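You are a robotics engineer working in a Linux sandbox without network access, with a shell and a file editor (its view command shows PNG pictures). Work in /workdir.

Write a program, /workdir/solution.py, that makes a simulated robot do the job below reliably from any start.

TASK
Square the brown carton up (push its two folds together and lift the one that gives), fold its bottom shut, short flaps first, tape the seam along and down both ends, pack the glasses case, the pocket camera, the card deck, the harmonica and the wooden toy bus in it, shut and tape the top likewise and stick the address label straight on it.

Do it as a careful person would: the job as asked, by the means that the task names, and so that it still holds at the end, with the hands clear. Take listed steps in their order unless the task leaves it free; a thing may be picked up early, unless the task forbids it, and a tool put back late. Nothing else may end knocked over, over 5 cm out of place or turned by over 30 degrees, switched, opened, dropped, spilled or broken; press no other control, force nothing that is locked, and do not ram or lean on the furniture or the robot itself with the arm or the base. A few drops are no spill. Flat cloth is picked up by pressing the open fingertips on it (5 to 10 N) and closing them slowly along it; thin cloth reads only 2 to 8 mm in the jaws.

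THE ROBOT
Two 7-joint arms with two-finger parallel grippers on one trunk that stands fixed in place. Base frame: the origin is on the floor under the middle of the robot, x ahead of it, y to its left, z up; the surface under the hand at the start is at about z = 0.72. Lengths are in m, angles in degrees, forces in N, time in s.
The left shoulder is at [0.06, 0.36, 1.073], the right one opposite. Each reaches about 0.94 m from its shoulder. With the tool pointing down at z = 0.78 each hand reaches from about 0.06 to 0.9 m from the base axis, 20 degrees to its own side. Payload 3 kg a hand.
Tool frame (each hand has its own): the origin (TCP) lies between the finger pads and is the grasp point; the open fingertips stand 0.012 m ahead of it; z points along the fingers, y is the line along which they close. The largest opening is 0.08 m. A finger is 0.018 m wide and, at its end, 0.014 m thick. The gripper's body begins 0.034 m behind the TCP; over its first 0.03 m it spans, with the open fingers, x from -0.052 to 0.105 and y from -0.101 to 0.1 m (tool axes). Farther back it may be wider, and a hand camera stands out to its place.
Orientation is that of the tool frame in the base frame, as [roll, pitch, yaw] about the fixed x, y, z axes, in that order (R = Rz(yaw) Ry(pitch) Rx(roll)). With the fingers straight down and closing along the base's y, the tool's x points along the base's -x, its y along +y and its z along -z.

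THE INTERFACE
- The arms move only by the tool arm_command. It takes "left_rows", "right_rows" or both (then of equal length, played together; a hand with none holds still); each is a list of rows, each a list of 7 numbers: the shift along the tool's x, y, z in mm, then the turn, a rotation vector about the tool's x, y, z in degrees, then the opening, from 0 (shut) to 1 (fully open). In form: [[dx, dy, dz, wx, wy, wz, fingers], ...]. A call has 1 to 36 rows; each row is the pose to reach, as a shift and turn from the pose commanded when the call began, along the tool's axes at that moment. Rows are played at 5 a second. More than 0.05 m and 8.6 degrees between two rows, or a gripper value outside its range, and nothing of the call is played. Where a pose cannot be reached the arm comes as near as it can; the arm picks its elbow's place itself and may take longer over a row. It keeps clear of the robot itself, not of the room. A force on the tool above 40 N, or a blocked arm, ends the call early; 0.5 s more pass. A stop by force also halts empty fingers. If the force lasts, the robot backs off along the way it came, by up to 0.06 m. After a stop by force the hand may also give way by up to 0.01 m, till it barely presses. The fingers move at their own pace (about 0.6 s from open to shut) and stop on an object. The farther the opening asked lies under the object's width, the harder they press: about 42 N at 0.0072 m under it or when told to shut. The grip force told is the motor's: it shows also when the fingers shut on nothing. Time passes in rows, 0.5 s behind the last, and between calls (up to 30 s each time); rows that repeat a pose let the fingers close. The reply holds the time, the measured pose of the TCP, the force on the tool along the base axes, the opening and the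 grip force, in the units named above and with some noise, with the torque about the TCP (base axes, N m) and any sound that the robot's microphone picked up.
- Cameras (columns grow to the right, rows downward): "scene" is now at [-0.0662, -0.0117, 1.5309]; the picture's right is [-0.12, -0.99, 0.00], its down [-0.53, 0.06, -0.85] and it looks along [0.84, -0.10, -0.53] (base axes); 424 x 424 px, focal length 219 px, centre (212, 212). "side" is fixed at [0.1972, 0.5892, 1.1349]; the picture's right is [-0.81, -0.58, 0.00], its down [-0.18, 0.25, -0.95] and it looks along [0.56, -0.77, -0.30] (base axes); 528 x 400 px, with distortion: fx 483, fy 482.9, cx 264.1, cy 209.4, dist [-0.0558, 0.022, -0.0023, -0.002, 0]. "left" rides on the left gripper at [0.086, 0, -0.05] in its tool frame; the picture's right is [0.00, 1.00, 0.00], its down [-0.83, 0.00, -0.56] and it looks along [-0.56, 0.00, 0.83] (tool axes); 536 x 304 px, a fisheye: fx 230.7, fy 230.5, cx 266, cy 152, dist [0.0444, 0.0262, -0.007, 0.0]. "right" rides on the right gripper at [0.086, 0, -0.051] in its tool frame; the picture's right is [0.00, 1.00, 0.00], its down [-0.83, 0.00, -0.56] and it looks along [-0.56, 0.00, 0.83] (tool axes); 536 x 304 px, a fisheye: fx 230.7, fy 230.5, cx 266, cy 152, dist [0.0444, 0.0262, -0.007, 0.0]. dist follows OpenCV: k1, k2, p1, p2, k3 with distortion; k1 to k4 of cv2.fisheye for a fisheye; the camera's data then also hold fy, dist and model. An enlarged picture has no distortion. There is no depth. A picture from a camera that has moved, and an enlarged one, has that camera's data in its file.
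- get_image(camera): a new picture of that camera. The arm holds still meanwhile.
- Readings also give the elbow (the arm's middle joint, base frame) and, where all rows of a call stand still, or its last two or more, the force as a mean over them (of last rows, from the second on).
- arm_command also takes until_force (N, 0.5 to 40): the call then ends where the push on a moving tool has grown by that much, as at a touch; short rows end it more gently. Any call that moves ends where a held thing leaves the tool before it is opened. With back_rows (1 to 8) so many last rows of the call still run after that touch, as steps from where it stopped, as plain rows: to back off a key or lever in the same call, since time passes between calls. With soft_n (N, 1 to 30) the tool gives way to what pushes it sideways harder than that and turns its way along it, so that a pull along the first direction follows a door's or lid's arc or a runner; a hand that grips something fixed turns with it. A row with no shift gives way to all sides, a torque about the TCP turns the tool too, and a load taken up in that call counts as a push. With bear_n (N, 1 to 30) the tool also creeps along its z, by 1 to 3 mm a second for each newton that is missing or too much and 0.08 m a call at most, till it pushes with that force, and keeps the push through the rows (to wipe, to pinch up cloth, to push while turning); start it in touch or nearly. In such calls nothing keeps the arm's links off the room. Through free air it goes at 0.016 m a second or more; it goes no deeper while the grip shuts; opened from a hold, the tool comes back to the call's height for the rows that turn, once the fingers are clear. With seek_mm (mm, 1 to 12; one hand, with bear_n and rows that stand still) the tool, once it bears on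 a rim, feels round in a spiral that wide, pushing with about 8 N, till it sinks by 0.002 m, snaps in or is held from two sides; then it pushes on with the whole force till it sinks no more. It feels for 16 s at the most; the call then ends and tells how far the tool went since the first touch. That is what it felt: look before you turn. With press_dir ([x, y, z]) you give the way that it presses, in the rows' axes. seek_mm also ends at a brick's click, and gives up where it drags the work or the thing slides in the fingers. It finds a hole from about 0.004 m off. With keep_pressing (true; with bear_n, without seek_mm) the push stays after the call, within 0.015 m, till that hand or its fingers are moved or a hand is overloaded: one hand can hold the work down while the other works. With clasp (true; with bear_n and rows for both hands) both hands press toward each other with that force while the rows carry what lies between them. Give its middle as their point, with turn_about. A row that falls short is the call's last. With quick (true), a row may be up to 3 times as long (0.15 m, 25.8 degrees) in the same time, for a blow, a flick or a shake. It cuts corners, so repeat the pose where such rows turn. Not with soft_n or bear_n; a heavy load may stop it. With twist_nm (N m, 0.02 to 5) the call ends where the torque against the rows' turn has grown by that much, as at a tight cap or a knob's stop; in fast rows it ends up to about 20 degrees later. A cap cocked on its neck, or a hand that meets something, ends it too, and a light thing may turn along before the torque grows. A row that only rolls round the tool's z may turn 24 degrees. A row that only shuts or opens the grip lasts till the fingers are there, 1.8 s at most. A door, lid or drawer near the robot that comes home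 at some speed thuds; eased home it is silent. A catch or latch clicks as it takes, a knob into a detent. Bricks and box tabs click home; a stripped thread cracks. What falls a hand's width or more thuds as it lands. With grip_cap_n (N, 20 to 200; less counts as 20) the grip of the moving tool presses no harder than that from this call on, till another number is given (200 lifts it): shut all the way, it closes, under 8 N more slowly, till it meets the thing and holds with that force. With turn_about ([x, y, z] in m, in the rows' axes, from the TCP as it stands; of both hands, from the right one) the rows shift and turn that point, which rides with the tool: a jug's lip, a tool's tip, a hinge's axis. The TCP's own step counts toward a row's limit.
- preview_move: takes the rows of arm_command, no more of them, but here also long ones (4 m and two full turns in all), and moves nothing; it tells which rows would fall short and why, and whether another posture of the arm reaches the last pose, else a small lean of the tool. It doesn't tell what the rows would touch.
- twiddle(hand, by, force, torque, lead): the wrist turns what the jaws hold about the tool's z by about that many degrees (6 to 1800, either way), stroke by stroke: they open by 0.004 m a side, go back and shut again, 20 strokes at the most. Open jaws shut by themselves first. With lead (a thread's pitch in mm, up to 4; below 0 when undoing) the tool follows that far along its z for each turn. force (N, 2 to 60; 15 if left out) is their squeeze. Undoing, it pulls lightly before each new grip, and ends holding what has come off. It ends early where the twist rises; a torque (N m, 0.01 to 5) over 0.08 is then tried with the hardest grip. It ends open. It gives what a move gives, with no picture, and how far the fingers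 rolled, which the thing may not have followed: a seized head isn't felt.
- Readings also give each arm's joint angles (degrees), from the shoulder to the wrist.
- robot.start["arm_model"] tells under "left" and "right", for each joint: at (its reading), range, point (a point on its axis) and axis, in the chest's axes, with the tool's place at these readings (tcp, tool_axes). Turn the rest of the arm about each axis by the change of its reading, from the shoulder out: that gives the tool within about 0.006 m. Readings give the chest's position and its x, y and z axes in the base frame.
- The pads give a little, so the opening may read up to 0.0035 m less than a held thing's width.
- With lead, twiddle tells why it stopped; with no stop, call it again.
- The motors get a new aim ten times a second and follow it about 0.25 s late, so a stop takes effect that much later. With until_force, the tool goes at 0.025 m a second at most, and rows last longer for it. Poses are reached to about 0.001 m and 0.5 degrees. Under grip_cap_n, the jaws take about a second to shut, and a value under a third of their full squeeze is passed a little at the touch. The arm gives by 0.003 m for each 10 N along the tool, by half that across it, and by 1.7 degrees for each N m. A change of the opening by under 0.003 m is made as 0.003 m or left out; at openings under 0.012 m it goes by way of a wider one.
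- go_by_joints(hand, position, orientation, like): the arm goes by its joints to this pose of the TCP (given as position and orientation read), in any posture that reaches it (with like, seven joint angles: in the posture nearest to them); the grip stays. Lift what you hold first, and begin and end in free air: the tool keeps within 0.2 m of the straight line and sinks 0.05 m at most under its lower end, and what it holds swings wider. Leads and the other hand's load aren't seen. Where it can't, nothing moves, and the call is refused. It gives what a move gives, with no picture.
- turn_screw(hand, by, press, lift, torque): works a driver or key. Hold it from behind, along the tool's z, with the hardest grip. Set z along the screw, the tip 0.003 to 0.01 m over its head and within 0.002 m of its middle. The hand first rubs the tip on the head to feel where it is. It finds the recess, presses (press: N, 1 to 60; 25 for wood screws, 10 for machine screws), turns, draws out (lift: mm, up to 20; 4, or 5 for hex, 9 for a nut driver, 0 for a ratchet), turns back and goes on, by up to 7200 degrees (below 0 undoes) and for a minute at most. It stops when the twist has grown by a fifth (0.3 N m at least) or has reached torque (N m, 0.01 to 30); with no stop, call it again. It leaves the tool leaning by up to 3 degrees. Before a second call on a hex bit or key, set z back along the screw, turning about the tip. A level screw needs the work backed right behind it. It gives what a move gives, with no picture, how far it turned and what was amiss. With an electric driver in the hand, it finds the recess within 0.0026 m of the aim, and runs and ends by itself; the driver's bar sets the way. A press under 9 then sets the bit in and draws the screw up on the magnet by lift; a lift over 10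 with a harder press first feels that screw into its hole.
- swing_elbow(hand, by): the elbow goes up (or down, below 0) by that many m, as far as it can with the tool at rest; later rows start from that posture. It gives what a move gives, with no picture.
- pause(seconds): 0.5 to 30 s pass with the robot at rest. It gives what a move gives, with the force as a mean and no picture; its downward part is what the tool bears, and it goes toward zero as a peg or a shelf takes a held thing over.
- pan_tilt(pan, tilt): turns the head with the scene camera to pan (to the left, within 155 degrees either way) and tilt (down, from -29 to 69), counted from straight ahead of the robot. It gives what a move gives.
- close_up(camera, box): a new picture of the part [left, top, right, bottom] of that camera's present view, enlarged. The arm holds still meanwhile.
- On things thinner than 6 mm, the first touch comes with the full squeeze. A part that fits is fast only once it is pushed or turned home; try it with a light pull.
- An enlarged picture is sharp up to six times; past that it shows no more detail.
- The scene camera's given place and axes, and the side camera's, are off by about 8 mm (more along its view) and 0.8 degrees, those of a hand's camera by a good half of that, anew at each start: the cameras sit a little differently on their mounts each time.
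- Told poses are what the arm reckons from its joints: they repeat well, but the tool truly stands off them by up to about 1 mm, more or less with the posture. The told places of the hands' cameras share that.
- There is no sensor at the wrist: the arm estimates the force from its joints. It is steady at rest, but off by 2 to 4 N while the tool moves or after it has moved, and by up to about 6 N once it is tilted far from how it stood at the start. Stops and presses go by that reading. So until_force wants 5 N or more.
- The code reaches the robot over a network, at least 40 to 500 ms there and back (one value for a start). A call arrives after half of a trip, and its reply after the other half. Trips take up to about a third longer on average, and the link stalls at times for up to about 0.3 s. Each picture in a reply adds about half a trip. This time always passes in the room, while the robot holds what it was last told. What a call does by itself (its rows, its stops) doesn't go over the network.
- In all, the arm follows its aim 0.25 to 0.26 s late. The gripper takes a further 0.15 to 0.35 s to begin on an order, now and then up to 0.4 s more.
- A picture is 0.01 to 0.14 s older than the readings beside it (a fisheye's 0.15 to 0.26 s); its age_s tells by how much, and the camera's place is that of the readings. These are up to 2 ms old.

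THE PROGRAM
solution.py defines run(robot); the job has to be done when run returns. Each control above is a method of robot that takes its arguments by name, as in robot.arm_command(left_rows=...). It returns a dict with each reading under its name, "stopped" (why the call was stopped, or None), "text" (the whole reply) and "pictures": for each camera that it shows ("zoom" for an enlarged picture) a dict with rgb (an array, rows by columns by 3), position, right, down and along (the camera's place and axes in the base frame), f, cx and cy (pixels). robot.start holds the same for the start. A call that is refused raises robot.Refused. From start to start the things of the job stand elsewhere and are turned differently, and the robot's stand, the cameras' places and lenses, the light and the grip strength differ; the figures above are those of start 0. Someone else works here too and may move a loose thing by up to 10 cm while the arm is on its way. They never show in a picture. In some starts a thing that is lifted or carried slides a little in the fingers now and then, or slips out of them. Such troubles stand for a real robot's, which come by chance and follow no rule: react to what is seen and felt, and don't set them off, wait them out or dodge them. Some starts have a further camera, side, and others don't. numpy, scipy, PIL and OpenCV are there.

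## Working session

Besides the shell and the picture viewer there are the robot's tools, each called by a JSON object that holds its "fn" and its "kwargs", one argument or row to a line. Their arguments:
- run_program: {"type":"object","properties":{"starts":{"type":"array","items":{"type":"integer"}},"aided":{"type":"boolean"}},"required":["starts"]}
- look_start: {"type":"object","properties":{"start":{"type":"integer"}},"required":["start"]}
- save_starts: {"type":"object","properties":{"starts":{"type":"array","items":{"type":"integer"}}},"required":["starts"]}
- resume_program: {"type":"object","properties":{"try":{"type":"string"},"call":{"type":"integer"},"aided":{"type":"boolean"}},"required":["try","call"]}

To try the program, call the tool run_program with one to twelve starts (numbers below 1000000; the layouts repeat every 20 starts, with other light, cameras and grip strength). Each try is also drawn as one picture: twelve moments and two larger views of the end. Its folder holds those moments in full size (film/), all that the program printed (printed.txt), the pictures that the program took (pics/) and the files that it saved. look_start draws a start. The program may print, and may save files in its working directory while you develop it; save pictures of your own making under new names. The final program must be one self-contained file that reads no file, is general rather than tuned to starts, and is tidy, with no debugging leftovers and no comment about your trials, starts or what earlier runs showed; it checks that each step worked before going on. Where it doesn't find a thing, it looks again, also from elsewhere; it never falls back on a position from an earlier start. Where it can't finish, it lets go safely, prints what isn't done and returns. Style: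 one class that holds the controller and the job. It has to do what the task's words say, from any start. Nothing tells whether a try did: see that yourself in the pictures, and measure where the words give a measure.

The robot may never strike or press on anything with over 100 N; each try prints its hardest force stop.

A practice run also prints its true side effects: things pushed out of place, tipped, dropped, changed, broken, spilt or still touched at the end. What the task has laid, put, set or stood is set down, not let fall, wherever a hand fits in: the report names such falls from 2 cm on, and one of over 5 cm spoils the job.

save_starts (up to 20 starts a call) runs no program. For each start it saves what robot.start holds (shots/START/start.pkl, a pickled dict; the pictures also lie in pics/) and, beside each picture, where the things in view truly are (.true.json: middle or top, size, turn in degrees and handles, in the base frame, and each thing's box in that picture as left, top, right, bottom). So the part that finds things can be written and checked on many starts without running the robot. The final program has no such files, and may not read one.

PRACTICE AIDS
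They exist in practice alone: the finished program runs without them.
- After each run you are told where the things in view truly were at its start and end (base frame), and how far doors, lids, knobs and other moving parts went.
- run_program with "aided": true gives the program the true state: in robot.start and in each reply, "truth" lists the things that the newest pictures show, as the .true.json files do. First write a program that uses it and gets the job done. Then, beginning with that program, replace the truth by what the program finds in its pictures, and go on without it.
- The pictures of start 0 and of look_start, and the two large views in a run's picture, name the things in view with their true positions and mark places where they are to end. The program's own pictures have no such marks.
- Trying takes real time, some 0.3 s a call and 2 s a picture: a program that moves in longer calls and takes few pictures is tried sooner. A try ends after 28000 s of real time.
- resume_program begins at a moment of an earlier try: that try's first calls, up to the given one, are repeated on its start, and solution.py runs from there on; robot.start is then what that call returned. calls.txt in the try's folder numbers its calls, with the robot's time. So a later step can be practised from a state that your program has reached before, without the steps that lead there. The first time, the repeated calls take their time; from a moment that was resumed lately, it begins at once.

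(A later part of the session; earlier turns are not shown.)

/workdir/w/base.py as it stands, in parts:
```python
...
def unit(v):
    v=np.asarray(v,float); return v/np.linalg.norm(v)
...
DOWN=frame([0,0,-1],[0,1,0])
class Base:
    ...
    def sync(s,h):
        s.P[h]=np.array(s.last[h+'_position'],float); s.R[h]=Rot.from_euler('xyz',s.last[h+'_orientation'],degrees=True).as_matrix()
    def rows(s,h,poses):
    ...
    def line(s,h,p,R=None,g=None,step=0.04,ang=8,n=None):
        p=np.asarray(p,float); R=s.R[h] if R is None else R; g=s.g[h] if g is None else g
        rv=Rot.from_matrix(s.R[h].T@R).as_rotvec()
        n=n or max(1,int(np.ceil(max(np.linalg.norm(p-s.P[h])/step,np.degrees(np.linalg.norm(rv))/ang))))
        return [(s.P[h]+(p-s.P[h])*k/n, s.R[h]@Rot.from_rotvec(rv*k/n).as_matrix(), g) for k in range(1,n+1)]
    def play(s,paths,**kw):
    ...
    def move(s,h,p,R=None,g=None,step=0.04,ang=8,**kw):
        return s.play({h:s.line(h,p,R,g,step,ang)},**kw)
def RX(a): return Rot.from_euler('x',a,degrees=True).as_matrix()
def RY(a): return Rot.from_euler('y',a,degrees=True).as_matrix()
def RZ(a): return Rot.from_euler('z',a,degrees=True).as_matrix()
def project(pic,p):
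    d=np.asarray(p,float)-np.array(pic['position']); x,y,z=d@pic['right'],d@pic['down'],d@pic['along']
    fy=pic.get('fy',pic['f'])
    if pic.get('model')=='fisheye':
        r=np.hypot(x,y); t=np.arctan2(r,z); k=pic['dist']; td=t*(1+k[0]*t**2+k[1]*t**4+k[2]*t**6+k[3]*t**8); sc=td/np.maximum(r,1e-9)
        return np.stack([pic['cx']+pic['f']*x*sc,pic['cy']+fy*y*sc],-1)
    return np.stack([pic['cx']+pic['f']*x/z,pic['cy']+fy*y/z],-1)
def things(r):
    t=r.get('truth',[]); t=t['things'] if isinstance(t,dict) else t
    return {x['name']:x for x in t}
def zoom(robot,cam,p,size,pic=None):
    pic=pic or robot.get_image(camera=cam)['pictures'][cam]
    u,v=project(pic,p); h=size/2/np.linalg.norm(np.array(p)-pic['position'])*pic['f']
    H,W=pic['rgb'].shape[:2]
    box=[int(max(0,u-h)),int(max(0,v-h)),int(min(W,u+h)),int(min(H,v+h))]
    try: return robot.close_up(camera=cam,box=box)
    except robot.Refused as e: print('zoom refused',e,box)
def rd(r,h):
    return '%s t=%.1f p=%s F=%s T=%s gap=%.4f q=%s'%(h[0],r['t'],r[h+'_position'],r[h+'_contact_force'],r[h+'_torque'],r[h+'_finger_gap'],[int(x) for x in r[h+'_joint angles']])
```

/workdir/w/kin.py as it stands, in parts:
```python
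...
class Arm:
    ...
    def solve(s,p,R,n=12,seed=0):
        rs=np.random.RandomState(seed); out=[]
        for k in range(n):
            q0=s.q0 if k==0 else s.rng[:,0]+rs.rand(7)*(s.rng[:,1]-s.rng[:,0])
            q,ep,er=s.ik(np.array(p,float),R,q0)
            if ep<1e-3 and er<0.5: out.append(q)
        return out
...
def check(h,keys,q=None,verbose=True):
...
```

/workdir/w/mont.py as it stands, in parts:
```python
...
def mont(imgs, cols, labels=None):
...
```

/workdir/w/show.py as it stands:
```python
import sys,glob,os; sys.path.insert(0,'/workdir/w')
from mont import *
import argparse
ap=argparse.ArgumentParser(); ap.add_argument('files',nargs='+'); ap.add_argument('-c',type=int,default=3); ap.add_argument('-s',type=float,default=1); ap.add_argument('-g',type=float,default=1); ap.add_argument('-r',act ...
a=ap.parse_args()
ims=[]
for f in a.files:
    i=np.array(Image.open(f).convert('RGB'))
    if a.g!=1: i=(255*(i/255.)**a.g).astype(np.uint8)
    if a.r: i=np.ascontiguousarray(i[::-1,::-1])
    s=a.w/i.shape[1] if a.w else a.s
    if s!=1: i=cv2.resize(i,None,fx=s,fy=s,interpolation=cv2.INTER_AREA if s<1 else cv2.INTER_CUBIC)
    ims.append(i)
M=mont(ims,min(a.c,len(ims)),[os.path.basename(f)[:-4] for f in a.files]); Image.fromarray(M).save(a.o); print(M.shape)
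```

View /workdir/w/v.png

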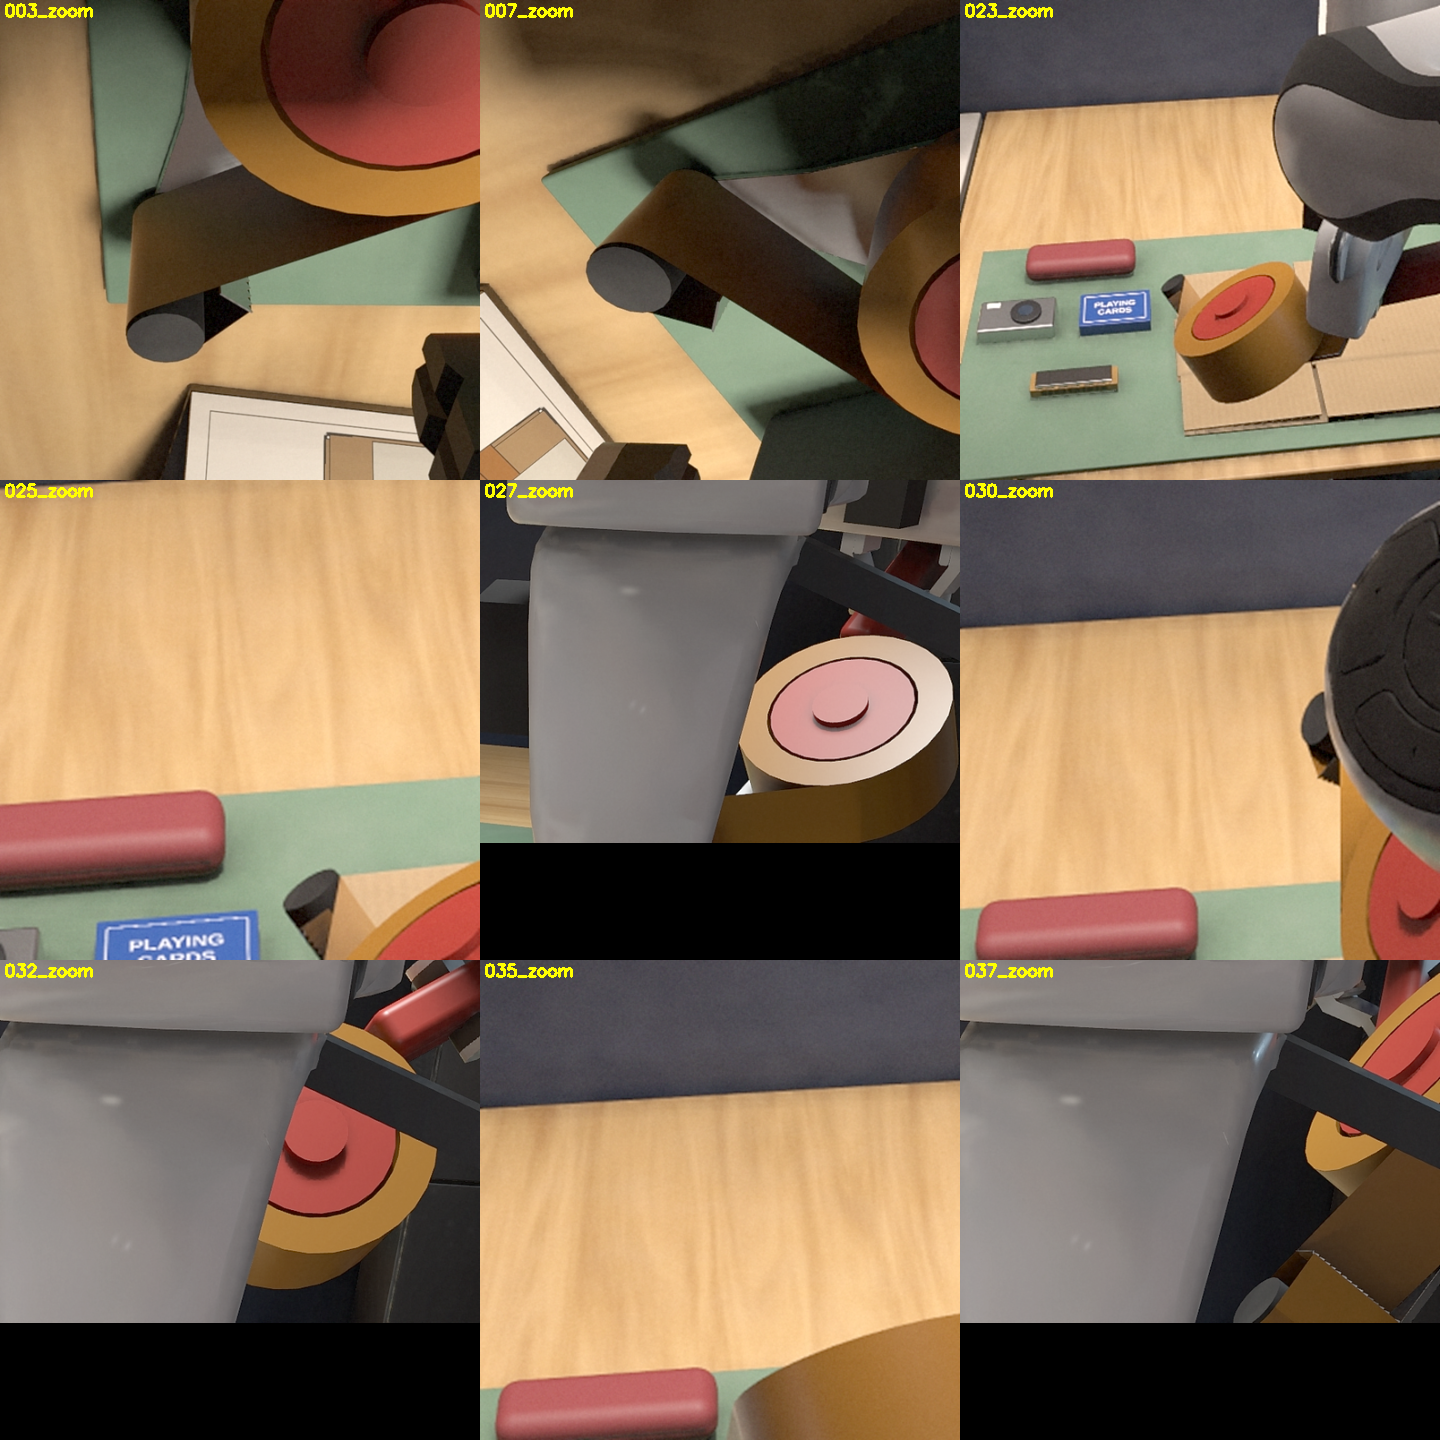

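```bash
cd /workdir; cat > w/vis.py <<'EOF'
import json, numpy as np, cv2
from PIL import Image
from base import *
def load(f):
    f=f[:-4] if f.endswith('.png') else f
    d=json.load(open(f+'.json')); d={k:(np.array(v) if isinstance(v,list) else v) for k,v in d.items()}
    d['rgb']=np.array(Image.open(f+'.png').convert('RGB')); return d
def ray(pic,u,v):
    x=(u-pic['cx'])/pic['f']; y=(v-pic['cy'])/pic.get('fy',pic['f'])
    if pic.get('model')=='fisheye':
        td=np.hypot(x,y); t=td; k=pic['dist']
        for _ in range(20): t=td/(1+k[0]*t**2+k[1]*t**4+k[2]*t**6+k[3]*t**8)
        s=np.tan(t)/max(td,1e-9); x*=s;y*=s
    return unit(x*pic['right']+y*pic['down']+pic['along'])
def onz(pic,u,v,z):
    r=ray(pic,u,v); return pic['position']+r*(z-pic['position'][2])/r[2]
def tri(obs):
    A=np.zeros((3,3));b=np.zeros(3)
    for pic,u,v in obs:
        r=ray(pic,u,v); M=np.eye(3)-np.outer(r,r); A+=M; b+=M@pic['position']
    p=np.linalg.solve(A,b); return p,[np.round(project(pic,p)-(u,v),1) for pic,u,v in obs]
def ortho(pic,x0,x1,y0,y1,z,res=0.0005,grid=0.01,g=1):
    xs=np.arange(x1,x0,-res); ys=np.arange(y1,y0,-res)
    X,Y=np.meshgrid(xs,ys,indexing='ij'); P=np.stack([X,Y,np.full_like(X,z)],-1)
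    uv=project(pic,P).astype(np.float32)
    im=cv2.remap(pic['rgb'],uv[...,0]-0.5,uv[...,1]-0.5,cv2.INTER_LINEAR)
    im=(255*(im/255.)**g).astype(np.uint8)
    if grid:
        for x in np.arange(np.ceil(x0/grid),x1/grid)*grid:
            r=int(round((x1-x)/res)); cv2.putText(im,'%.2f'%x,(0,r+3),0,0.33,(255,255,0),1)
            for y in np.arange(np.ceil(y0/grid),y1/grid)*grid:
                c=int(round((y1-y)/res)); cv2.circle(im,(c,r),1,(0,255,255),-1)
        for y in np.arange(np.ceil(y0/grid/2),y1/grid/2)*grid*2:
            c=int(round((y1-y)/res)); cv2.putText(im,'%.2f'%y,(c-14,10),0,0.33,(255,255,0),1)
    return im
EOF
cd w; python3 - <<'EOF'
from vis import *
from mont import mont
import glob
print([f[-14:] for f in sorted(glob.glob('../runs/004_start1/pics/*.png'))])
a=load('../runs/004_start1/pics/003_zoom'); b=load('../runs/004_start1/pics/007_zoom')
k=536/480
for n,(p,q) in {'roller top':((166,337),(150,277)),'blade top tip':((250,311),(234,329)),'hub top':((425,60),None)}.items():
    if q: print(n,tri([(a,p[0]*k,p[1]*k),(b,q[0]*k,q[1]*k)]))
ims=[ortho(x,0.78,0.90,-0.69,-0.57,0.783,0.00025,g=0.55) for x in (a,b)]
c=load('../shots/1/pics/000_right'); 
import pickle; c=pickle.load(open('../shots/7/start.pkl','rb'))['pictures']['right']
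ims.append(ortho(c,0.55,0.91,-0.74,-0.38,0.78,0.00075,0.02))
Image.fromarray(mont(ims,3)).save('v.png')
EOF
```

```text
['s/000_left.png', '/000_right.png', '/000_scene.png', 's/000_side.png', '/002_right.png', 's/003_zoom.png', '/006_right.png', 's/007_zoom.png', '/018_right.png', '/022_scene.png', 's/023_zoom.png', '/024_scene.png', 's/025_zoom.png', 's/026_side.png', 's/027_zoom.png', '/029_scene.png', 's/030_zoom.png', 's/031_side.png', 's/032_zoom.png', '/034_scene.png', 's/035_zoom.png', 's/036_side.png', 's/037_zoom.png']
roller top (array([ 0.86476903, -0.66027313,  0.79090515]), [array([4.9, 9.1]), array([  4.6, -10. ])])
blade top tip (array([ 0.8540958 , -0.63630667,  0.79030854]), [array([5.3, 9.9]), array([ 4.4, -9.9])])
```

View /workdir/w/v.png

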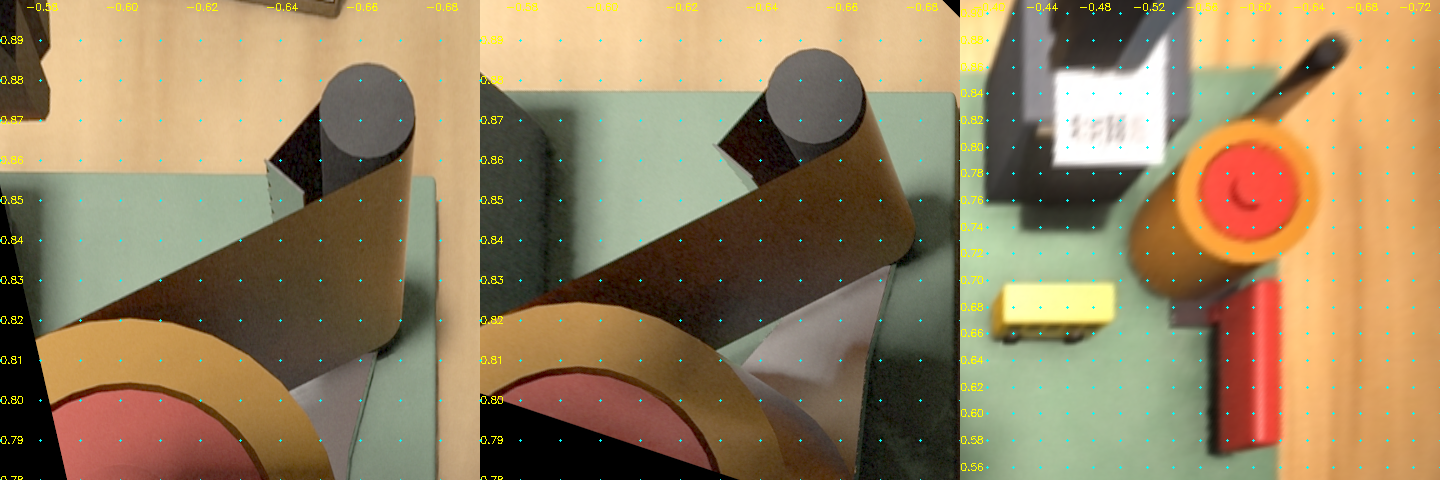

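```bash
cd /workdir
cat w/base.py > solution.py; cat >> solution.py <<'EOF'
def run(robot):
    b=Base(robot)
    b.move('left',[0.45,0.45,1.1])
    robot.pan_tilt(pan=-10,tilt=40)
    P=np.array([0.55,-0.05,1.05])
    b.move('right',P,RZ(90)@DOWN,0.0); zoom(robot,'side',P+[0,0,0.08],0.32); zoom(robot,'side',P+[0,0,0.015],0.11)
    b.move('right',P,RZ(50)@DOWN,0.0); zoom(robot,'side',P+[0,0,0.08],0.32); zoom(robot,'side',P+[0,0,0.015],0.11)
    b.move('right',P,RZ(-40)@DOWN,0.0); zoom(robot,'side',P+[0,0,0.08],0.32); zoom(robot,'side',P+[0,0,0.015],0.11)
    b.move('right',P,RZ(-40)@DOWN,0.5); robot.pause(seconds=1);  zoom(robot,'side',P+[0,0,0.015],0.11)
    for yaw,tilts in((-90,(0,20,30,40,50,60,75)),(0,(15,25,35,50)),(90,(15,25,35,50))):
        for t in tilts:
            R=RX(t)@RZ(yaw)@DOWN
            b.move('right',[0.68,-0.17,0.90],R,0.0)
            z0={-90:0.80,0:0.85,90:0.87}[yaw]
            b.move('right',[0.68,-0.17,z0 if t>20 else 0.78],R,0.0)
            r=b.move('right',[0.68,-0.17,0.745],step=0.005,until_force=6)
            print(yaw,t,'down in tool',np.round(R.T@[0,0,-1],2),rd(r,'right'))
            b.move('right',[0.68,-0.17,0.90])
EOF
cd w; python3 - <<'EOF'
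from kin import *
k=[]
for yaw,tilts in((-90,(0,40,75)),(0,(15,50)),(90,(15,50))):
    for t in tilts: k+=[([0.68,-0.17,0.9],RX(t)@RZ(yaw)@DOWN),([0.68,-0.17,0.76],RX(t)@RZ(yaw)@DOWN)]
check('right',k)
EOF
```

```text
right [ 0.68 -0.17  0.9 ] q [ 31  30 -15 104  10  47 101] err 0mm 0deg elbow [ 0.26 -0.26  1.31] wrist [ 0.59 -0.19  1.11] d=0.562
right [ 0.68 -0.17  0.76] q [ 45  50 -30 100  37  40  85] err 0mm 0deg elbow [ 0.29 -0.19  1.22] wrist [ 0.59 -0.16  0.97] d=0.578
right [ 0.68 -0.17  0.9 ] q [ 30  32 -24 106  66  59  56] err 0mm 0deg elbow [ 0.28 -0.27  1.3 ] wrist [ 0.61 -0.27  1.09] d=0.555
right [ 0.68 -0.17  0.76] q [ 26  48 -19 100  76  55  45] err 0mm 0deg elbow [ 0.33 -0.26  1.23] wrist [ 0.62 -0.26  0.96] d=0.578
right [ 0.68 -0.17  0.9 ] q [  9  39 -10 103  85  82  39] err 0mm 0deg elbow [ 0.32 -0.33  1.27] wrist [ 0.62 -0.35  1.02] d=0.567
right [ 0.68 -0.17  0.76] q [ 5 57 -5 93 86 80 31] err 0mm 0deg elbow [ 0.37 -0.34  1.18] wrist [ 0.63 -0.35  0.89] d=0.604
right [ 0.68 -0.17  0.9 ] q [ 31  29 -18 106  33  46  -8] err 0mm 0deg elbow [ 0.26 -0.27  1.31] wrist [ 0.59 -0.21  1.1 ] d=0.554
right [ 0.68 -0.17  0.76] q [ 27  45 -12 103  42  35 -16] err 0mm 0deg elbow [ 0.32 -0.25  1.24] wrist [ 0.6  -0.2   0.97] d=0.569
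right [ 0.68 -0.17  0.9 ] q [  6  31   1 106  64  57 -37] err 0mm 0deg elbow [ 0.29 -0.33  1.3 ] wrist [ 0.61 -0.29  1.07] d=0.554
right [ 0.68 -0.17  0.76] q [  4  48   4 100  69  52 -48] err 0mm 0deg elbow [ 0.35 -0.33  1.22] wrist [ 0.62 -0.29  0.94] d=0.580
right [ 0.68 -0.17  0.9 ] q [ 17  28  -3 107  23  43 -92] err 0mm 0deg elbow [ 0.27 -0.3   1.31] wrist [ 0.59 -0.22  1.1 ] d=0.551
right [ 0.68 -0.17  0.76] q [ 15  44   1 104  28  31 -98] err 0mm 0deg elbow [ 0.33 -0.29  1.24] wrist [ 0.59 -0.21  0.96] d=0.564
right [ 0.68 -0.17  0.9 ] q [ -11   33   21  107   54   50 -123] err 0mm 0deg elbow [ 0.3  -0.38  1.3 ] wrist [ 0.61 -0.3   1.07] d=0.550
right [ 0.68 -0.17  0.76] q [ -11   50   21  101   55   43 -133] err 0mm 0deg elbow [ 0.35 -0.39  1.22] wrist [ 0.62 -0.29  0.94] d=0.575
```

{"fn": "run_program", "kwargs": {
  "starts": [1]
}}

```text
start 1: the program ran to its end; ended at 128 s after 81 calls; force stops 1, the hardest at 40 N; side effects: none; picture: runs/005_start1/film.png
truly, at the start (base frame, m): brown carton middle [0.705, -0.11, 0.731], turned -90.0 degrees; glasses case middle [0.87, 0.12, 0.746], turned -90.0 degrees; brown carton inside top [0.66, -0.11, 0.812], turned -90.0 degrees; pocket camera middle [0.77, 0.195, 0.743], turned -90.0 degrees; card deck middle [0.77, 0.074, 0.738], turned -90.0 degrees; harmonica middle [0.66, 0.12, 0.739], turned -90.0 degrees; wooden toy bus middle [0.695, -0.465, 0.746], turned -90.0 degrees; address label middle [0.825, -0.475, 0.804], turned -90.0 degrees; brown carton back bottom flap middle [0.614, -0.27, 0.74], turned to 0.0 degrees (shut 90.0, open 0.0); brown carton front bottom flap middle [0.614, -0.11, 0.731], turned to 0.0 degrees (shut 90.0, open 0.0); brown carton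 left bottom flap middle [0.618, -0.08, 0.737], turned to 0.0 degrees (shut 90.0, open 0.0); brown carton back wall middle [0.705, -0.27, 0.74], turned to 178.0 degrees (shut 90.0, open 0.0); brown carton left wall middle [0.705, -0.08, 0.737], turned to 2.0 degrees (shut 90.0, open 0.0); green work board middle [0.735, -0.21, 0.724], turned -90.0 degrees; brown carton back top flap middle [0.796, -0.27, 0.74], turned to 0.0 degrees (shut 90.0, open 0.0); brown carton left top flap middle [0.792, -0.08, 0.737], turned to 0.0 degrees (shut 90.0, open 0.0)
truly, at the end (base frame, m): brown carton middle [0.705, -0.11, 0.731], turned -90.0 degrees; glasses case middle [0.87, 0.12, 0.746], turned -90.0 degrees; brown carton inside top [0.661, -0.11, 0.812], turned -90.0 degrees; pocket camera middle [0.77, 0.195, 0.743], turned -90.0 degrees; card deck middle [0.77, 0.074, 0.738], turned -90.0 degrees; harmonica middle [0.66, 0.12, 0.739], turned -90.0 degrees; wooden toy bus middle [0.695, -0.465, 0.746], turned -90.0 degrees; address label middle [0.825, -0.475, 0.804], turned -90.0 degrees; brown carton left wall middle [0.705, -0.08, 0.737], turned to 2.0 degrees (shut 90.0, open 0.0); green work board middle [0.735, -0.21, 0.724], turned -90.0 degrees; brown carton back wall middle [0.705, -0.27, 0.74], turned to 178.0 degrees (shut 90.0, open 0.0); brown carton front bottom flap middle [0.614, -0.11, 0.731], turned to 0.0 degrees (shut 90.0, open 0.0); brown carton left bottom flap middle [0.618, -0.08, 0.737], turned to 0.0 degrees (shut 90.0, open 0.0); brown carton back bottom flap middle [0.614, -0.27, 0.74], turned to 0.0 degrees (shut 90.0, open 0.0); brown carton front top flap middle [0.797, -0.11, 0.731], turned to 0.0 degrees (shut 90.0, open 0.0); brown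 carton left top flap middle [0.793, -0.08, 0.737], turned to 0.0 degrees (shut 90.0, open 0.0)
truly, parts that move: brown carton back bottom flap turns from 90 (shut) to 0 (open) degrees: 0 at the start, 0 to 0 on the way, 0 at the end; brown carton front bottom flap turns from 90 (shut) to 0 (open) degrees: 0 at the start, 0 to 0 on the way, 0 at the end; brown carton left bottom flap turns from 90 (shut) to 0 (open) degrees: 0 at the start, 0 to 0 on the way, 0 at the end; brown carton back wall turns from 90 (shut) to 0 (open) degrees: 178 at the start, 178 to 178 on the way, 178 at the end; brown carton left wall turns from 90 (shut) to 0 (open) degrees: 2 at the start, 2 to 2 on the way, 2 at the end; brown carton back top flap turns from 90 (shut) to 0 (open) degrees: 0 at the start, 0 to 0 on the way, 0 at the end; brown carton left top flap turns from 90 (shut) to 0 (open) degrees: 0 at the start, 0 to 0 on the way, 0 at the end; brown carton front top flap turns from 90 (shut) to 0 (open) degrees: 0 at the start, 0 to 0 on the way, 0 at the end
he row's line, as far along as the tool got
0 15 down in tool [ 0.   -0.26  0.97] r t=68.0 p=[0.6797, -0.1707, 0.7572] F=[-0.2, -0.9, 1.8] T=[0.0, 0.03, 0.17] gap=0.0000 q=[2, 45, 12, 104, 12, 28, 0]
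STOP stopped in row 20 (right hand): the force on the tool changed by as much as was asked; the commanded pose now lies on the row's line, as far along as the tool got
0 25 down in tool [ 0.   -0.42  0.91] r t=76.2 p=[0.6809, -0.1699, 0.7586] F=[0.6, 0.1, 1.5] T=[-0.03, 0.19, 0.19] gap=0.0000 q=[-3, 46, 18, 104, 23, 28, -11]
STOP stopped in row 19 (right hand): the force on the tool changed by as much as was asked; the commanded pose now lies on the row's line, as far along as the tool got
0 35 down in tool [ 0.   -0.57  0.82] r t=84.0 p=[0.6799, -0.1702, 0.7653] F=[-0.1, -0.9, 1.4] T=[-0.12, 0.1, 0.15] gap=0.0000 q=[-10, 47, 24, 104, 34, 31, -23]
STOP stopped in row 14 (right hand): the force on the tool changed by as much as was asked; the commanded pose now lies on the row's line, as far along as the tool got
0 50 down in tool [ 0.   -0.77  0.64] r t=91.0 p=[0.6798, -0.1704, 0.7908] F=[2.6, -1.0, 1.8] T=[-0.11, 0.35, 0.28] gap=0.0000 q=[-18, 48, 30, 103, 47, 39, -37]
STOP stopped in row 8 (right hand): the force on the tool changed by as much as was asked; the commanded pose now lies on the row's line, as far along as the tool got
90 15 down in tool [ 0.26 -0.    0.97] r t=99.3 p=[0.679, -0.1681, 0.7562] F=[0.1, -0.6, 1.0] T=[-0.02, 0.16, 0.24] gap=0.0000 q=[-7, 47, 23, 104, -3, 27, -78]
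STOP stopped in row 25 (right hand): the force on the tool passed its limit at 40 N (the readings are from after the stop); the commanded pose is now the measured one
90 25 down in tool [ 0.42 -0.    0.91] r t=108.1 p=[0.6808, -0.1714, 0.7569] F=[1.1, 0.2, 2.3] T=[-0.21, 0.1, 0.1] gap=0.0000 q=[-15, 50, 29, 105, 5, 26, -89]
STOP stopped in row 24 (right hand): the force on the tool changed by as much as was asked; the commanded pose now lies on the row's line, as far along as the tool got
90 35 down in tool [ 0.57 -0.    0.82] r t=117.7 p=[0.6802, -0.1688, 0.7573] F=[2.6, 0.3, 1.8] T=[-0.14, 0.35, 0.34] gap=0.0000 q=[-22, 54, 37, 105, 13, 26, -101]
STOP stopped in row 20 (right hand): the force on the tool changed by as much as was asked; the commanded pose now lies on the row's line, as far along as the tool got
90 50 down in tool [ 0.77 -0.    0.64] r t=126.3 p=[0.6796, -0.1705, 0.7814] F=[1.7, 0.2, 0.8] T=[-0.16, 0.25, 0.46] gap=0.0000 q=[-33, 59, 46, 105, 21, 31, -112]
```

```bash
cd /workdir; grep -v STOP runs/005_start1/printed.txt | cut -c1-85 | head -8; grep STOP runs/005_start1/printed.txt | cut -c1-90 | head -8; python3 w/show.py runs/005_start1/pics/*zoom.png -g 0.7 -w 400 -c 4
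```

```text
-90 0 down in tool [0. 0. 1.] r t=21.9 p=[0.6796, -0.1698, 0.7543] F=[0.6, 0.9, 2.8] 
-90 20 down in tool [-0.34 -0.    0.94] r t=27.9 p=[0.6803, -0.17, 0.7565] F=[1.4, -0
-90 30 down in tool [-0.5  -0.    0.87] r t=34.4 p=[0.6807, -0.1702, 0.7571] F=[1.7, 
-90 40 down in tool [-0.64 -0.    0.77] r t=41.1 p=[0.6795, -0.1699, 0.7572] F=[1.7, 
-90 50 down in tool [-0.77 -0.    0.64] r t=47.6 p=[0.6803, -0.17, 0.7567] F=[2.0, -0
-90 60 down in tool [-0.87 -0.    0.5 ] r t=53.8 p=[0.6798, -0.1709, 0.764] F=[2.1, 0
-90 75 down in tool [-0.97 -0.    0.26] r t=59.4 p=[0.6802, -0.169, 0.7802] F=[3.4, -
0 15 down in tool [ 0.   -0.26  0.97] r t=68.0 p=[0.6797, -0.1707, 0.7572] F=[-0.2, -
STOP stopped in row 8 (right hand): the force on the tool changed by as much as was asked;
STOP stopped in row 7 (right hand): the force on the tool changed by as much as was asked;
STOP stopped in row 11 (right hand): the force on the tool changed by as much as was asked
STOP stopped in row 11 (right hand): the force on the tool changed by as much as was asked
STOP stopped in row 11 (right hand): the force on the tool changed by as much as was asked
STOP stopped in row 10 (right hand): the force on the tool changed by as much as was asked
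STOP stopped in row 6 (right hand): the force on the tool changed by as much as was asked;
STOP stopped in row 7 (right hand): the force on the tool changed by as much as was asked;
(604, 1600, 3)
```

View /workdir/w/v.png

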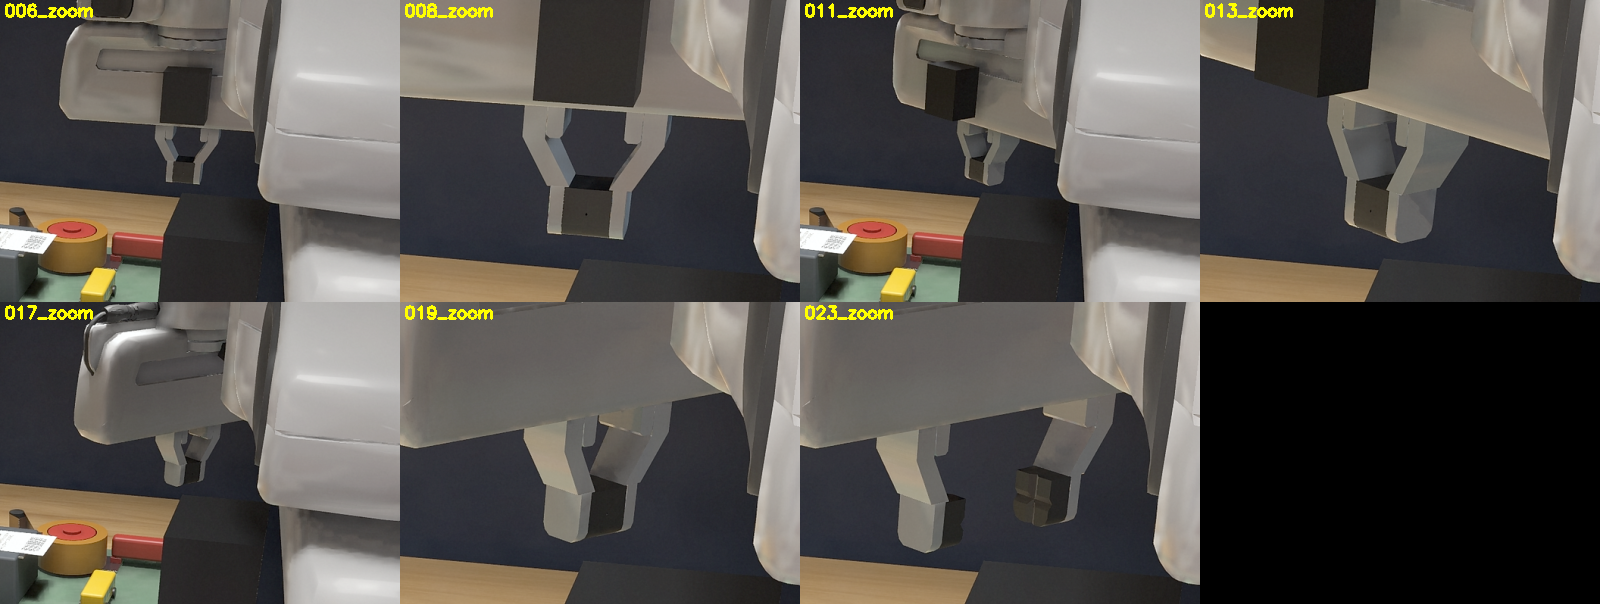

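```bash
cd /workdir
cat >> w/base.py <<'EOF'
def ang(robot,cam='scene'):
    T=things(robot.get_image(camera=cam)); o=[]
    for n,t in sorted(T.items()):
        if 'now' in t and 'carton' in n: o.append('%s=%g'%(''.join(w[:2] for w in n.split()[2:]),t['now']))
    c=T.get('brown carton',{})
    return ' '.join(o)+' | %s yaw %s tilt %s'%(c.get('centre'),c.get('yaw'),c.get('tilt')),T
def F(r): return 'FL=%s FR=%s'%(r.get('left_mean force',r['left_contact_force']),r.get('right_mean force',r['right_contact_force']))
EOF
cat w/base.py > solution.py; cat >> solution.py <<'EOF'
def run(robot):
    b=Base(robot)
    robot.pan_tilt(pan=-8,tilt=45)
    RL=RZ(-90)@DOWN; RR=RZ(90)@DOWN
    x=0.69
    b.play({'left':b.line('left',[x,0.016,0.85],RL,0.0),'right':b.line('right',[x,-0.398,0.85],RR,0.0)})
    b.play({'left':b.line('left',[x,0.016,0.7425],step=0.02),'right':b.line('right',[x,-0.398,0.7425],step=0.02)})
    print(F(robot.pause(seconds=0.6)),ang(robot)[0])
    for k in range(1,10):
        b.play({'left':b.line('left',[x,0.016-0.001*k,0.7425]),'right':b.line('right',[x,-0.398+0.001*k*1.5,0.7425])})
        r=robot.pause(seconds=0.6); print(k,r['left_position'],r['right_position'],F(r))
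        if r['right_mean force'][1]<-8: break
    print(ang(robot)[0]); zoom(robot,'side',[0.7,-0.38,0.75],0.15)
    y0=b.P['right'][1]
    for th in (5,10,20,30,40,50):
        t=np.radians(th); t0=np.radians(2.5)
        b.move('right',[x,y0+0.16*(np.cos(t0)-np.cos(t)),0.7425+0.16*(np.sin(t)-np.sin(t0))],step=0.005)
        r=robot.pause(seconds=0.6); print(th,F(r),ang(robot)[0])
    robot.get_image(camera='side')
    b.move('left',b.P['left']+[0,0.01,0],step=0.005); r=robot.pause(seconds=0.6); print('left off',F(r),ang(robot)[0])
    b.move('right',b.P['right']+[0,-0.06,0],step=0.005); r=robot.pause(seconds=2); print('right off',F(r),ang(robot)[0])
    robot.get_image(camera='side')
EOF
cd w; python3 - <<'EOF'
from kin import *
check('left',[([0.69,0.016,0.85],RZ(-90)@DOWN),([0.69,0.016,0.7425],RZ(-90)@DOWN)])
check('right',[([0.69,-0.4,0.85],RZ(90)@DOWN),([0.69,-0.4,0.7425],RZ(90)@DOWN)])
EOF
```

```text
left [0.69  0.016 0.85 ] q [ 18  46  13  85 -12  51 -55] err 0mm 0deg elbow [0.32 0.25 1.24] wrist [0.62 0.07 1.06] d=0.631
left [0.69  0.016 0.742] q [ 20  58  11  80 -13  43 -54] err 0mm 0deg elbow [0.35 0.24 1.17] wrist [0.62 0.07 0.95] d=0.643
right [ 0.69 -0.4   0.85] q [ -7  31   3 109  -3  40 -92] err 0mm 0deg elbow [ 0.29 -0.38  1.3 ] wrist [ 0.6  -0.4   1.06] d=0.544
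right [ 0.69  -0.4    0.742] q [ -6  44   3 106  -4  30 -91] err 0mm 0deg elbow [ 0.34 -0.39  1.24] wrist [ 0.6  -0.4   0.95] d=0.557
```

{"fn": "run_program", "kwargs": {
  "starts": [1],
  "aided": true
}}

```text
start 1: the program ran to its end; ended at 52 s after 52 calls; force stops 1, the hardest at 47 N; side effects: none; picture: runs/006_start1/film.png
truly, at the start (base frame, m): brown carton middle [0.705, -0.11, 0.731], turned -90.0 degrees; glasses case middle [0.87, 0.12, 0.746], turned -90.0 degrees; brown carton inside top [0.66, -0.11, 0.812], turned -90.0 degrees; pocket camera middle [0.77, 0.195, 0.743], turned -90.0 degrees; card deck middle [0.77, 0.074, 0.738], turned -90.0 degrees; harmonica middle [0.66, 0.12, 0.739], turned -90.0 degrees; wooden toy bus middle [0.695, -0.465, 0.746], turned -90.0 degrees; address label middle [0.825, -0.475, 0.804], turned -90.0 degrees; brown carton back bottom flap middle [0.614, -0.27, 0.74], turned to 0.0 degrees (shut 90.0, open 0.0); brown carton front bottom flap middle [0.614, -0.11, 0.731], turned to 0.0 degrees (shut 90.0, open 0.0); brown carton left bottom flap middle [0.618, -0.08, 0.737], turned to 0.0 degrees (shut 90.0, open 0.0); brown carton back wall middle [0.705, -0.27, 0.74], turned to 178.0 degrees (shut 90.0, open 0.0); brown carton left wall middle [0.705, -0.08, 0.737], turned to 2.0 degrees (shut 90.0, open 0.0); green work board middle [0.735, -0.21, 0.724], turned -90.0 degrees; brown carton back top flap middle [0.796, -0.27, 0.74], turned to 0.0 degrees (shut 90.0, open 0.0); brown carton left top flap middle [0.792, -0.08, 0.737], turned to 0.0 degrees (shut 90.0, open 0.0)
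truly, at the end (base frame, m): brown carton middle [0.705, -0.091, 0.731], turned -91.0 degrees; glasses case middle [0.87, 0.12, 0.746], turned -90.0 degrees; brown carton inside top [0.661, -0.091, 0.812], turned -91.0 degrees; pocket camera middle [0.77, 0.195, 0.743], turned -90.0 degrees; card deck middle [0.77, 0.074, 0.738], turned -90.0 degrees; harmonica middle [0.66, 0.12, 0.739], turned -90.0 degrees; wooden toy bus middle [0.695, -0.465, 0.746], turned -90.0 degrees; address label middle [0.825, -0.475, 0.804], turned -90.0 degrees; brown carton left wall middle [0.706, -0.061, 0.737], turned to 2.0 degrees (shut 90.0, open 0.0); brown carton left bottom flap middle [0.618, -0.06, 0.737], turned to 0.2 degrees (shut 90.0, open 0.0); brown carton left top flap middle [0.793, -0.062, 0.737], turned to 0.2 degrees (shut 90.0, open 0.0); brown carton front bottom flap middle [0.614, -0.09, 0.731], turned to 0.0 degrees (shut 90.0, open 0.0); brown carton front top flap middle [0.797, -0.092, 0.731], turned to 0.0 degrees (shut 90.0, open 0.0); brown carton right wall middle [0.703, -0.282, 0.734], turned to 2.0 degrees (shut 90.0, open 0.0); label feeder middle [0.851, -0.475, 0.766], turned -90.0 degrees; brown carton right bottom flap middle [0.616, -0.28, 0.734], turned to -0.0 degrees (shut 90.0, open 0.0)
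truly, parts that move: brown carton back bottom flap turns from 90 (shut) to 0 (open) degrees: 0 at the start, 0 to 0.4 on the way, 0.4 at the end; brown carton front bottom flap turns from 90 (shut) to 0 (open) degrees: 0 at the start, 0 to 0 on the way, 0 at the end; brown carton left bottom flap turns from 90 (shut) to 0 (open) degrees: 0 at the start, 0 to 0.2 on the way, 0.2 at the end; brown carton back wall turns from 90 (shut) to 0 (open) degrees: 178 at the start, 178 to 178 on the way, 178 at the end; brown carton left wall turns from 90 (shut) to 0 (open) degrees: 2 at the start, 2 to 2 on the way, 2 at the end; brown carton back top flap turns from 90 (shut) to 0 (open) degrees: 0 at the start, 0 to 0.4 on the way, 0.4 at the end; brown carton left top flap turns from 90 (shut) to 0 (open) degrees: 0 at the start, 0 to 0.2 on the way, 0.2 at the end; brown carton front top flap turns from 90 (shut) to 0 (open) degrees: 0 at the start, 0 to 0 on the way, 0 at the end
731] yaw -90.0 tilt 0
1 [0.69, 0.0155, 0.7422] [0.6905, -0.3963, 0.7425] FL=[0.61, -0.21, 0.8] FR=[-0.44, -0.01, 0.94]
2 [0.6897, 0.0147, 0.7422] [0.6906, -0.3951, 0.7424] FL=[0.62, 0.25, 0.94] FR=[-0.2, -1.47, 0.38]
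3 [0.6896, 0.0136, 0.7424] [0.6899, -0.3929, 0.7424] FL=[-0.21, 1.01, 0.36] FR=[-0.47, -1.02, -0.04]
4 [0.6895, 0.0125, 0.7424] [0.6902, -0.3919, 0.7424] FL=[0.11, 0.87, -0.72] FR=[-0.29, -2.03, 0.6]
5 [0.6902, 0.0113, 0.7422] [0.6903, -0.3906, 0.7422] FL=[-0.71, 0.41, -0.49] FR=[-0.33, -1.93, 0.31]
6 [0.6901, 0.0102, 0.7423] [0.6906, -0.3886, 0.7424] FL=[-0.69, 0.91, 0.05] FR=[-0.47, -1.78, 0.57]
7 [0.69, 0.0094, 0.7424] [0.6906, -0.3878, 0.7424] FL=[-0.07, 1.56, -0.67] FR=[-0.89, -2.49, 1.26]
8 [0.6901, 0.0098, 0.7422] [0.69, -0.3869, 0.7425] FL=[0.22, 3.54, -0.62] FR=[0.14, -4.36, 0.49]
9 [0.6904, 0.0099, 0.7421] [0.6902, -0.3868, 0.7426] FL=[0.31, 4.82, -0.17] FR=[0.22, -5.29, 0.5]
babofl=0 batofl=0 bawa=178 frbofl=0 frtofl=0 lebofl=0 letofl=0 lewa=2 | [0.706, -0.108, 0.731] yaw -90.0 tilt 0
5 FL=[0.35, 5.38, -0.06] FR=[0.82, -5.81, -1.02] babofl=0 batofl=0 bawa=178 frbofl=0 frtofl=0 lebofl=0 letofl=0 lewa=2 | [0.706, -0.108, 0.732] yaw -90.0 tilt 1
10 FL=[0.41, 6.9, 0.19] FR=[0.44, -7.24, -2.19] babofl=0 batofl=0 bawa=178 frbofl=0 frtofl=0 lebofl=0 letofl=0 lewa=2 | [0.705, -0.107, 0.736] yaw -90.0 tilt 3
20 FL=[0.38, 9.92, 0.74] FR=[0.42, -11.68, -0.07] babofl=0 batofl=0 bawa=178 frbofl=0 frtofl=0 lebofl=0 letofl=0 lewa=2 | [0.706, -0.105, 0.744] yaw -90.0 tilt 7
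30 FL=[0.05, 15.1, 2.53] FR=[-0.2, -19.26, 2.97] babofl=0 batofl=0 bawa=178 frbofl=0 frtofl=0 lebofl=0 letofl=0 lewa=2 | [0.706, -0.101, 0.752] yaw -90.0 tilt 11
40 FL=[0.12, 22.86, 3.19] FR=[-0.18, -29.49, 7.5] babofl=0 batofl=0 bawa=178 frbofl=0 frtofl=0 lebofl=0 letofl=0 lewa=2 | [0.706, -0.095, 0.759] yaw -90.0 tilt 15
STOP stopped in row 6 (right hand): the force on the tool passed its limit at 47 N (the readings are from after the stop); the commanded pose is now the measured one
50 FL=[0.91, 2.76, 0.47] FR=[-0.51, -1.9, 2.19] babofl=0 batofl=0 bawa=178 frbofl=0 frtofl=-0 lebofl=0 letofl=0 lewa=2 | [0.706, -0.09, 0.764] yaw -90.0 tilt 18
left off FL=[0.45, -0.55, 0.22] FR=[0.72, -0.21, 1.22] babofl=0.4 batofl=0.4 bawa=178 frbofl=-0 frtofl=-0 lebofl=0.2 letofl=0.2 lewa=2 | [0.705, -0.091, 0.731] yaw -91.0 tilt 0
right off FL=[0.42, -0.53, 0.17] FR=[0.67, 0.32, 0.25] babofl=0.4 bawa=178 frbofl=0 frtofl=0 lebofl=0.2 letofl=0.2 lewa=2 | [0.705, -0.091, 0.731] yaw -91.0 tilt 0
```

```bash
cd /workdir; cat w/base.py > solution.py; cat >> solution.py <<'EOF'
def run(robot):
    b=Base(robot)
    robot.pan_tilt(pan=-8,tilt=45)
    b.move('right',[0.52,-0.40,0.85],RY(-35)@DOWN,1.0)
    b.move('right',[0.54,-0.40,0.77],RY(-35)@DOWN,1.0)
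    zoom(robot,'right',[0.58,-0.37,0.737],0.05);zoom(robot,'right',[0.66,-0.38,0.737],0.06)
    b.move('right',[0.6,-0.40,0.9],DOWN,1.0)
    zoom(robot,'side',[0.59,0.0,0.733],0.06); zoom(robot,'side',[0.70,0.0,0.733],0.16)
    RL=RZ(-90)@DOWN; RR=RZ(90)@DOWN
    x=0.705
    b.play({'left':b.line('left',[x,0.016,0.85],RL,0.0),'right':b.line('right',[x,-0.398,0.85],RR,0.0)})
    b.play({'left':b.line('left',[x,0.016,0.7425],step=0.02),'right':b.line('right',[x,-0.398,0.7425],step=0.02)})
    for k in range(3,12):
        b.play({'left':b.line('left',[x,0.016-0.002*k,0.7425]),'right':b.line('right',[x,-0.398+0.002*k,0.7425])})
        r=robot.pause(seconds=0.6); print(k,F(r),ang(robot)[0].split('lewa')[-1])
        if r['right_mean force'][1]<-22: break
    yl=b.P['left'][1]
    for dz in (2,4,7,10,15,20,30):
        b.move('left',[x,yl,0.7425+dz/1000],step=0.003)
        r=robot.pause(seconds=0.6); print(dz,F(r),ang(robot)[0].split('lewa')[-1])
    zoom(robot,'side',[0.65,-0.1,0.75],0.4)
EOF
```

```text
(no output)
```

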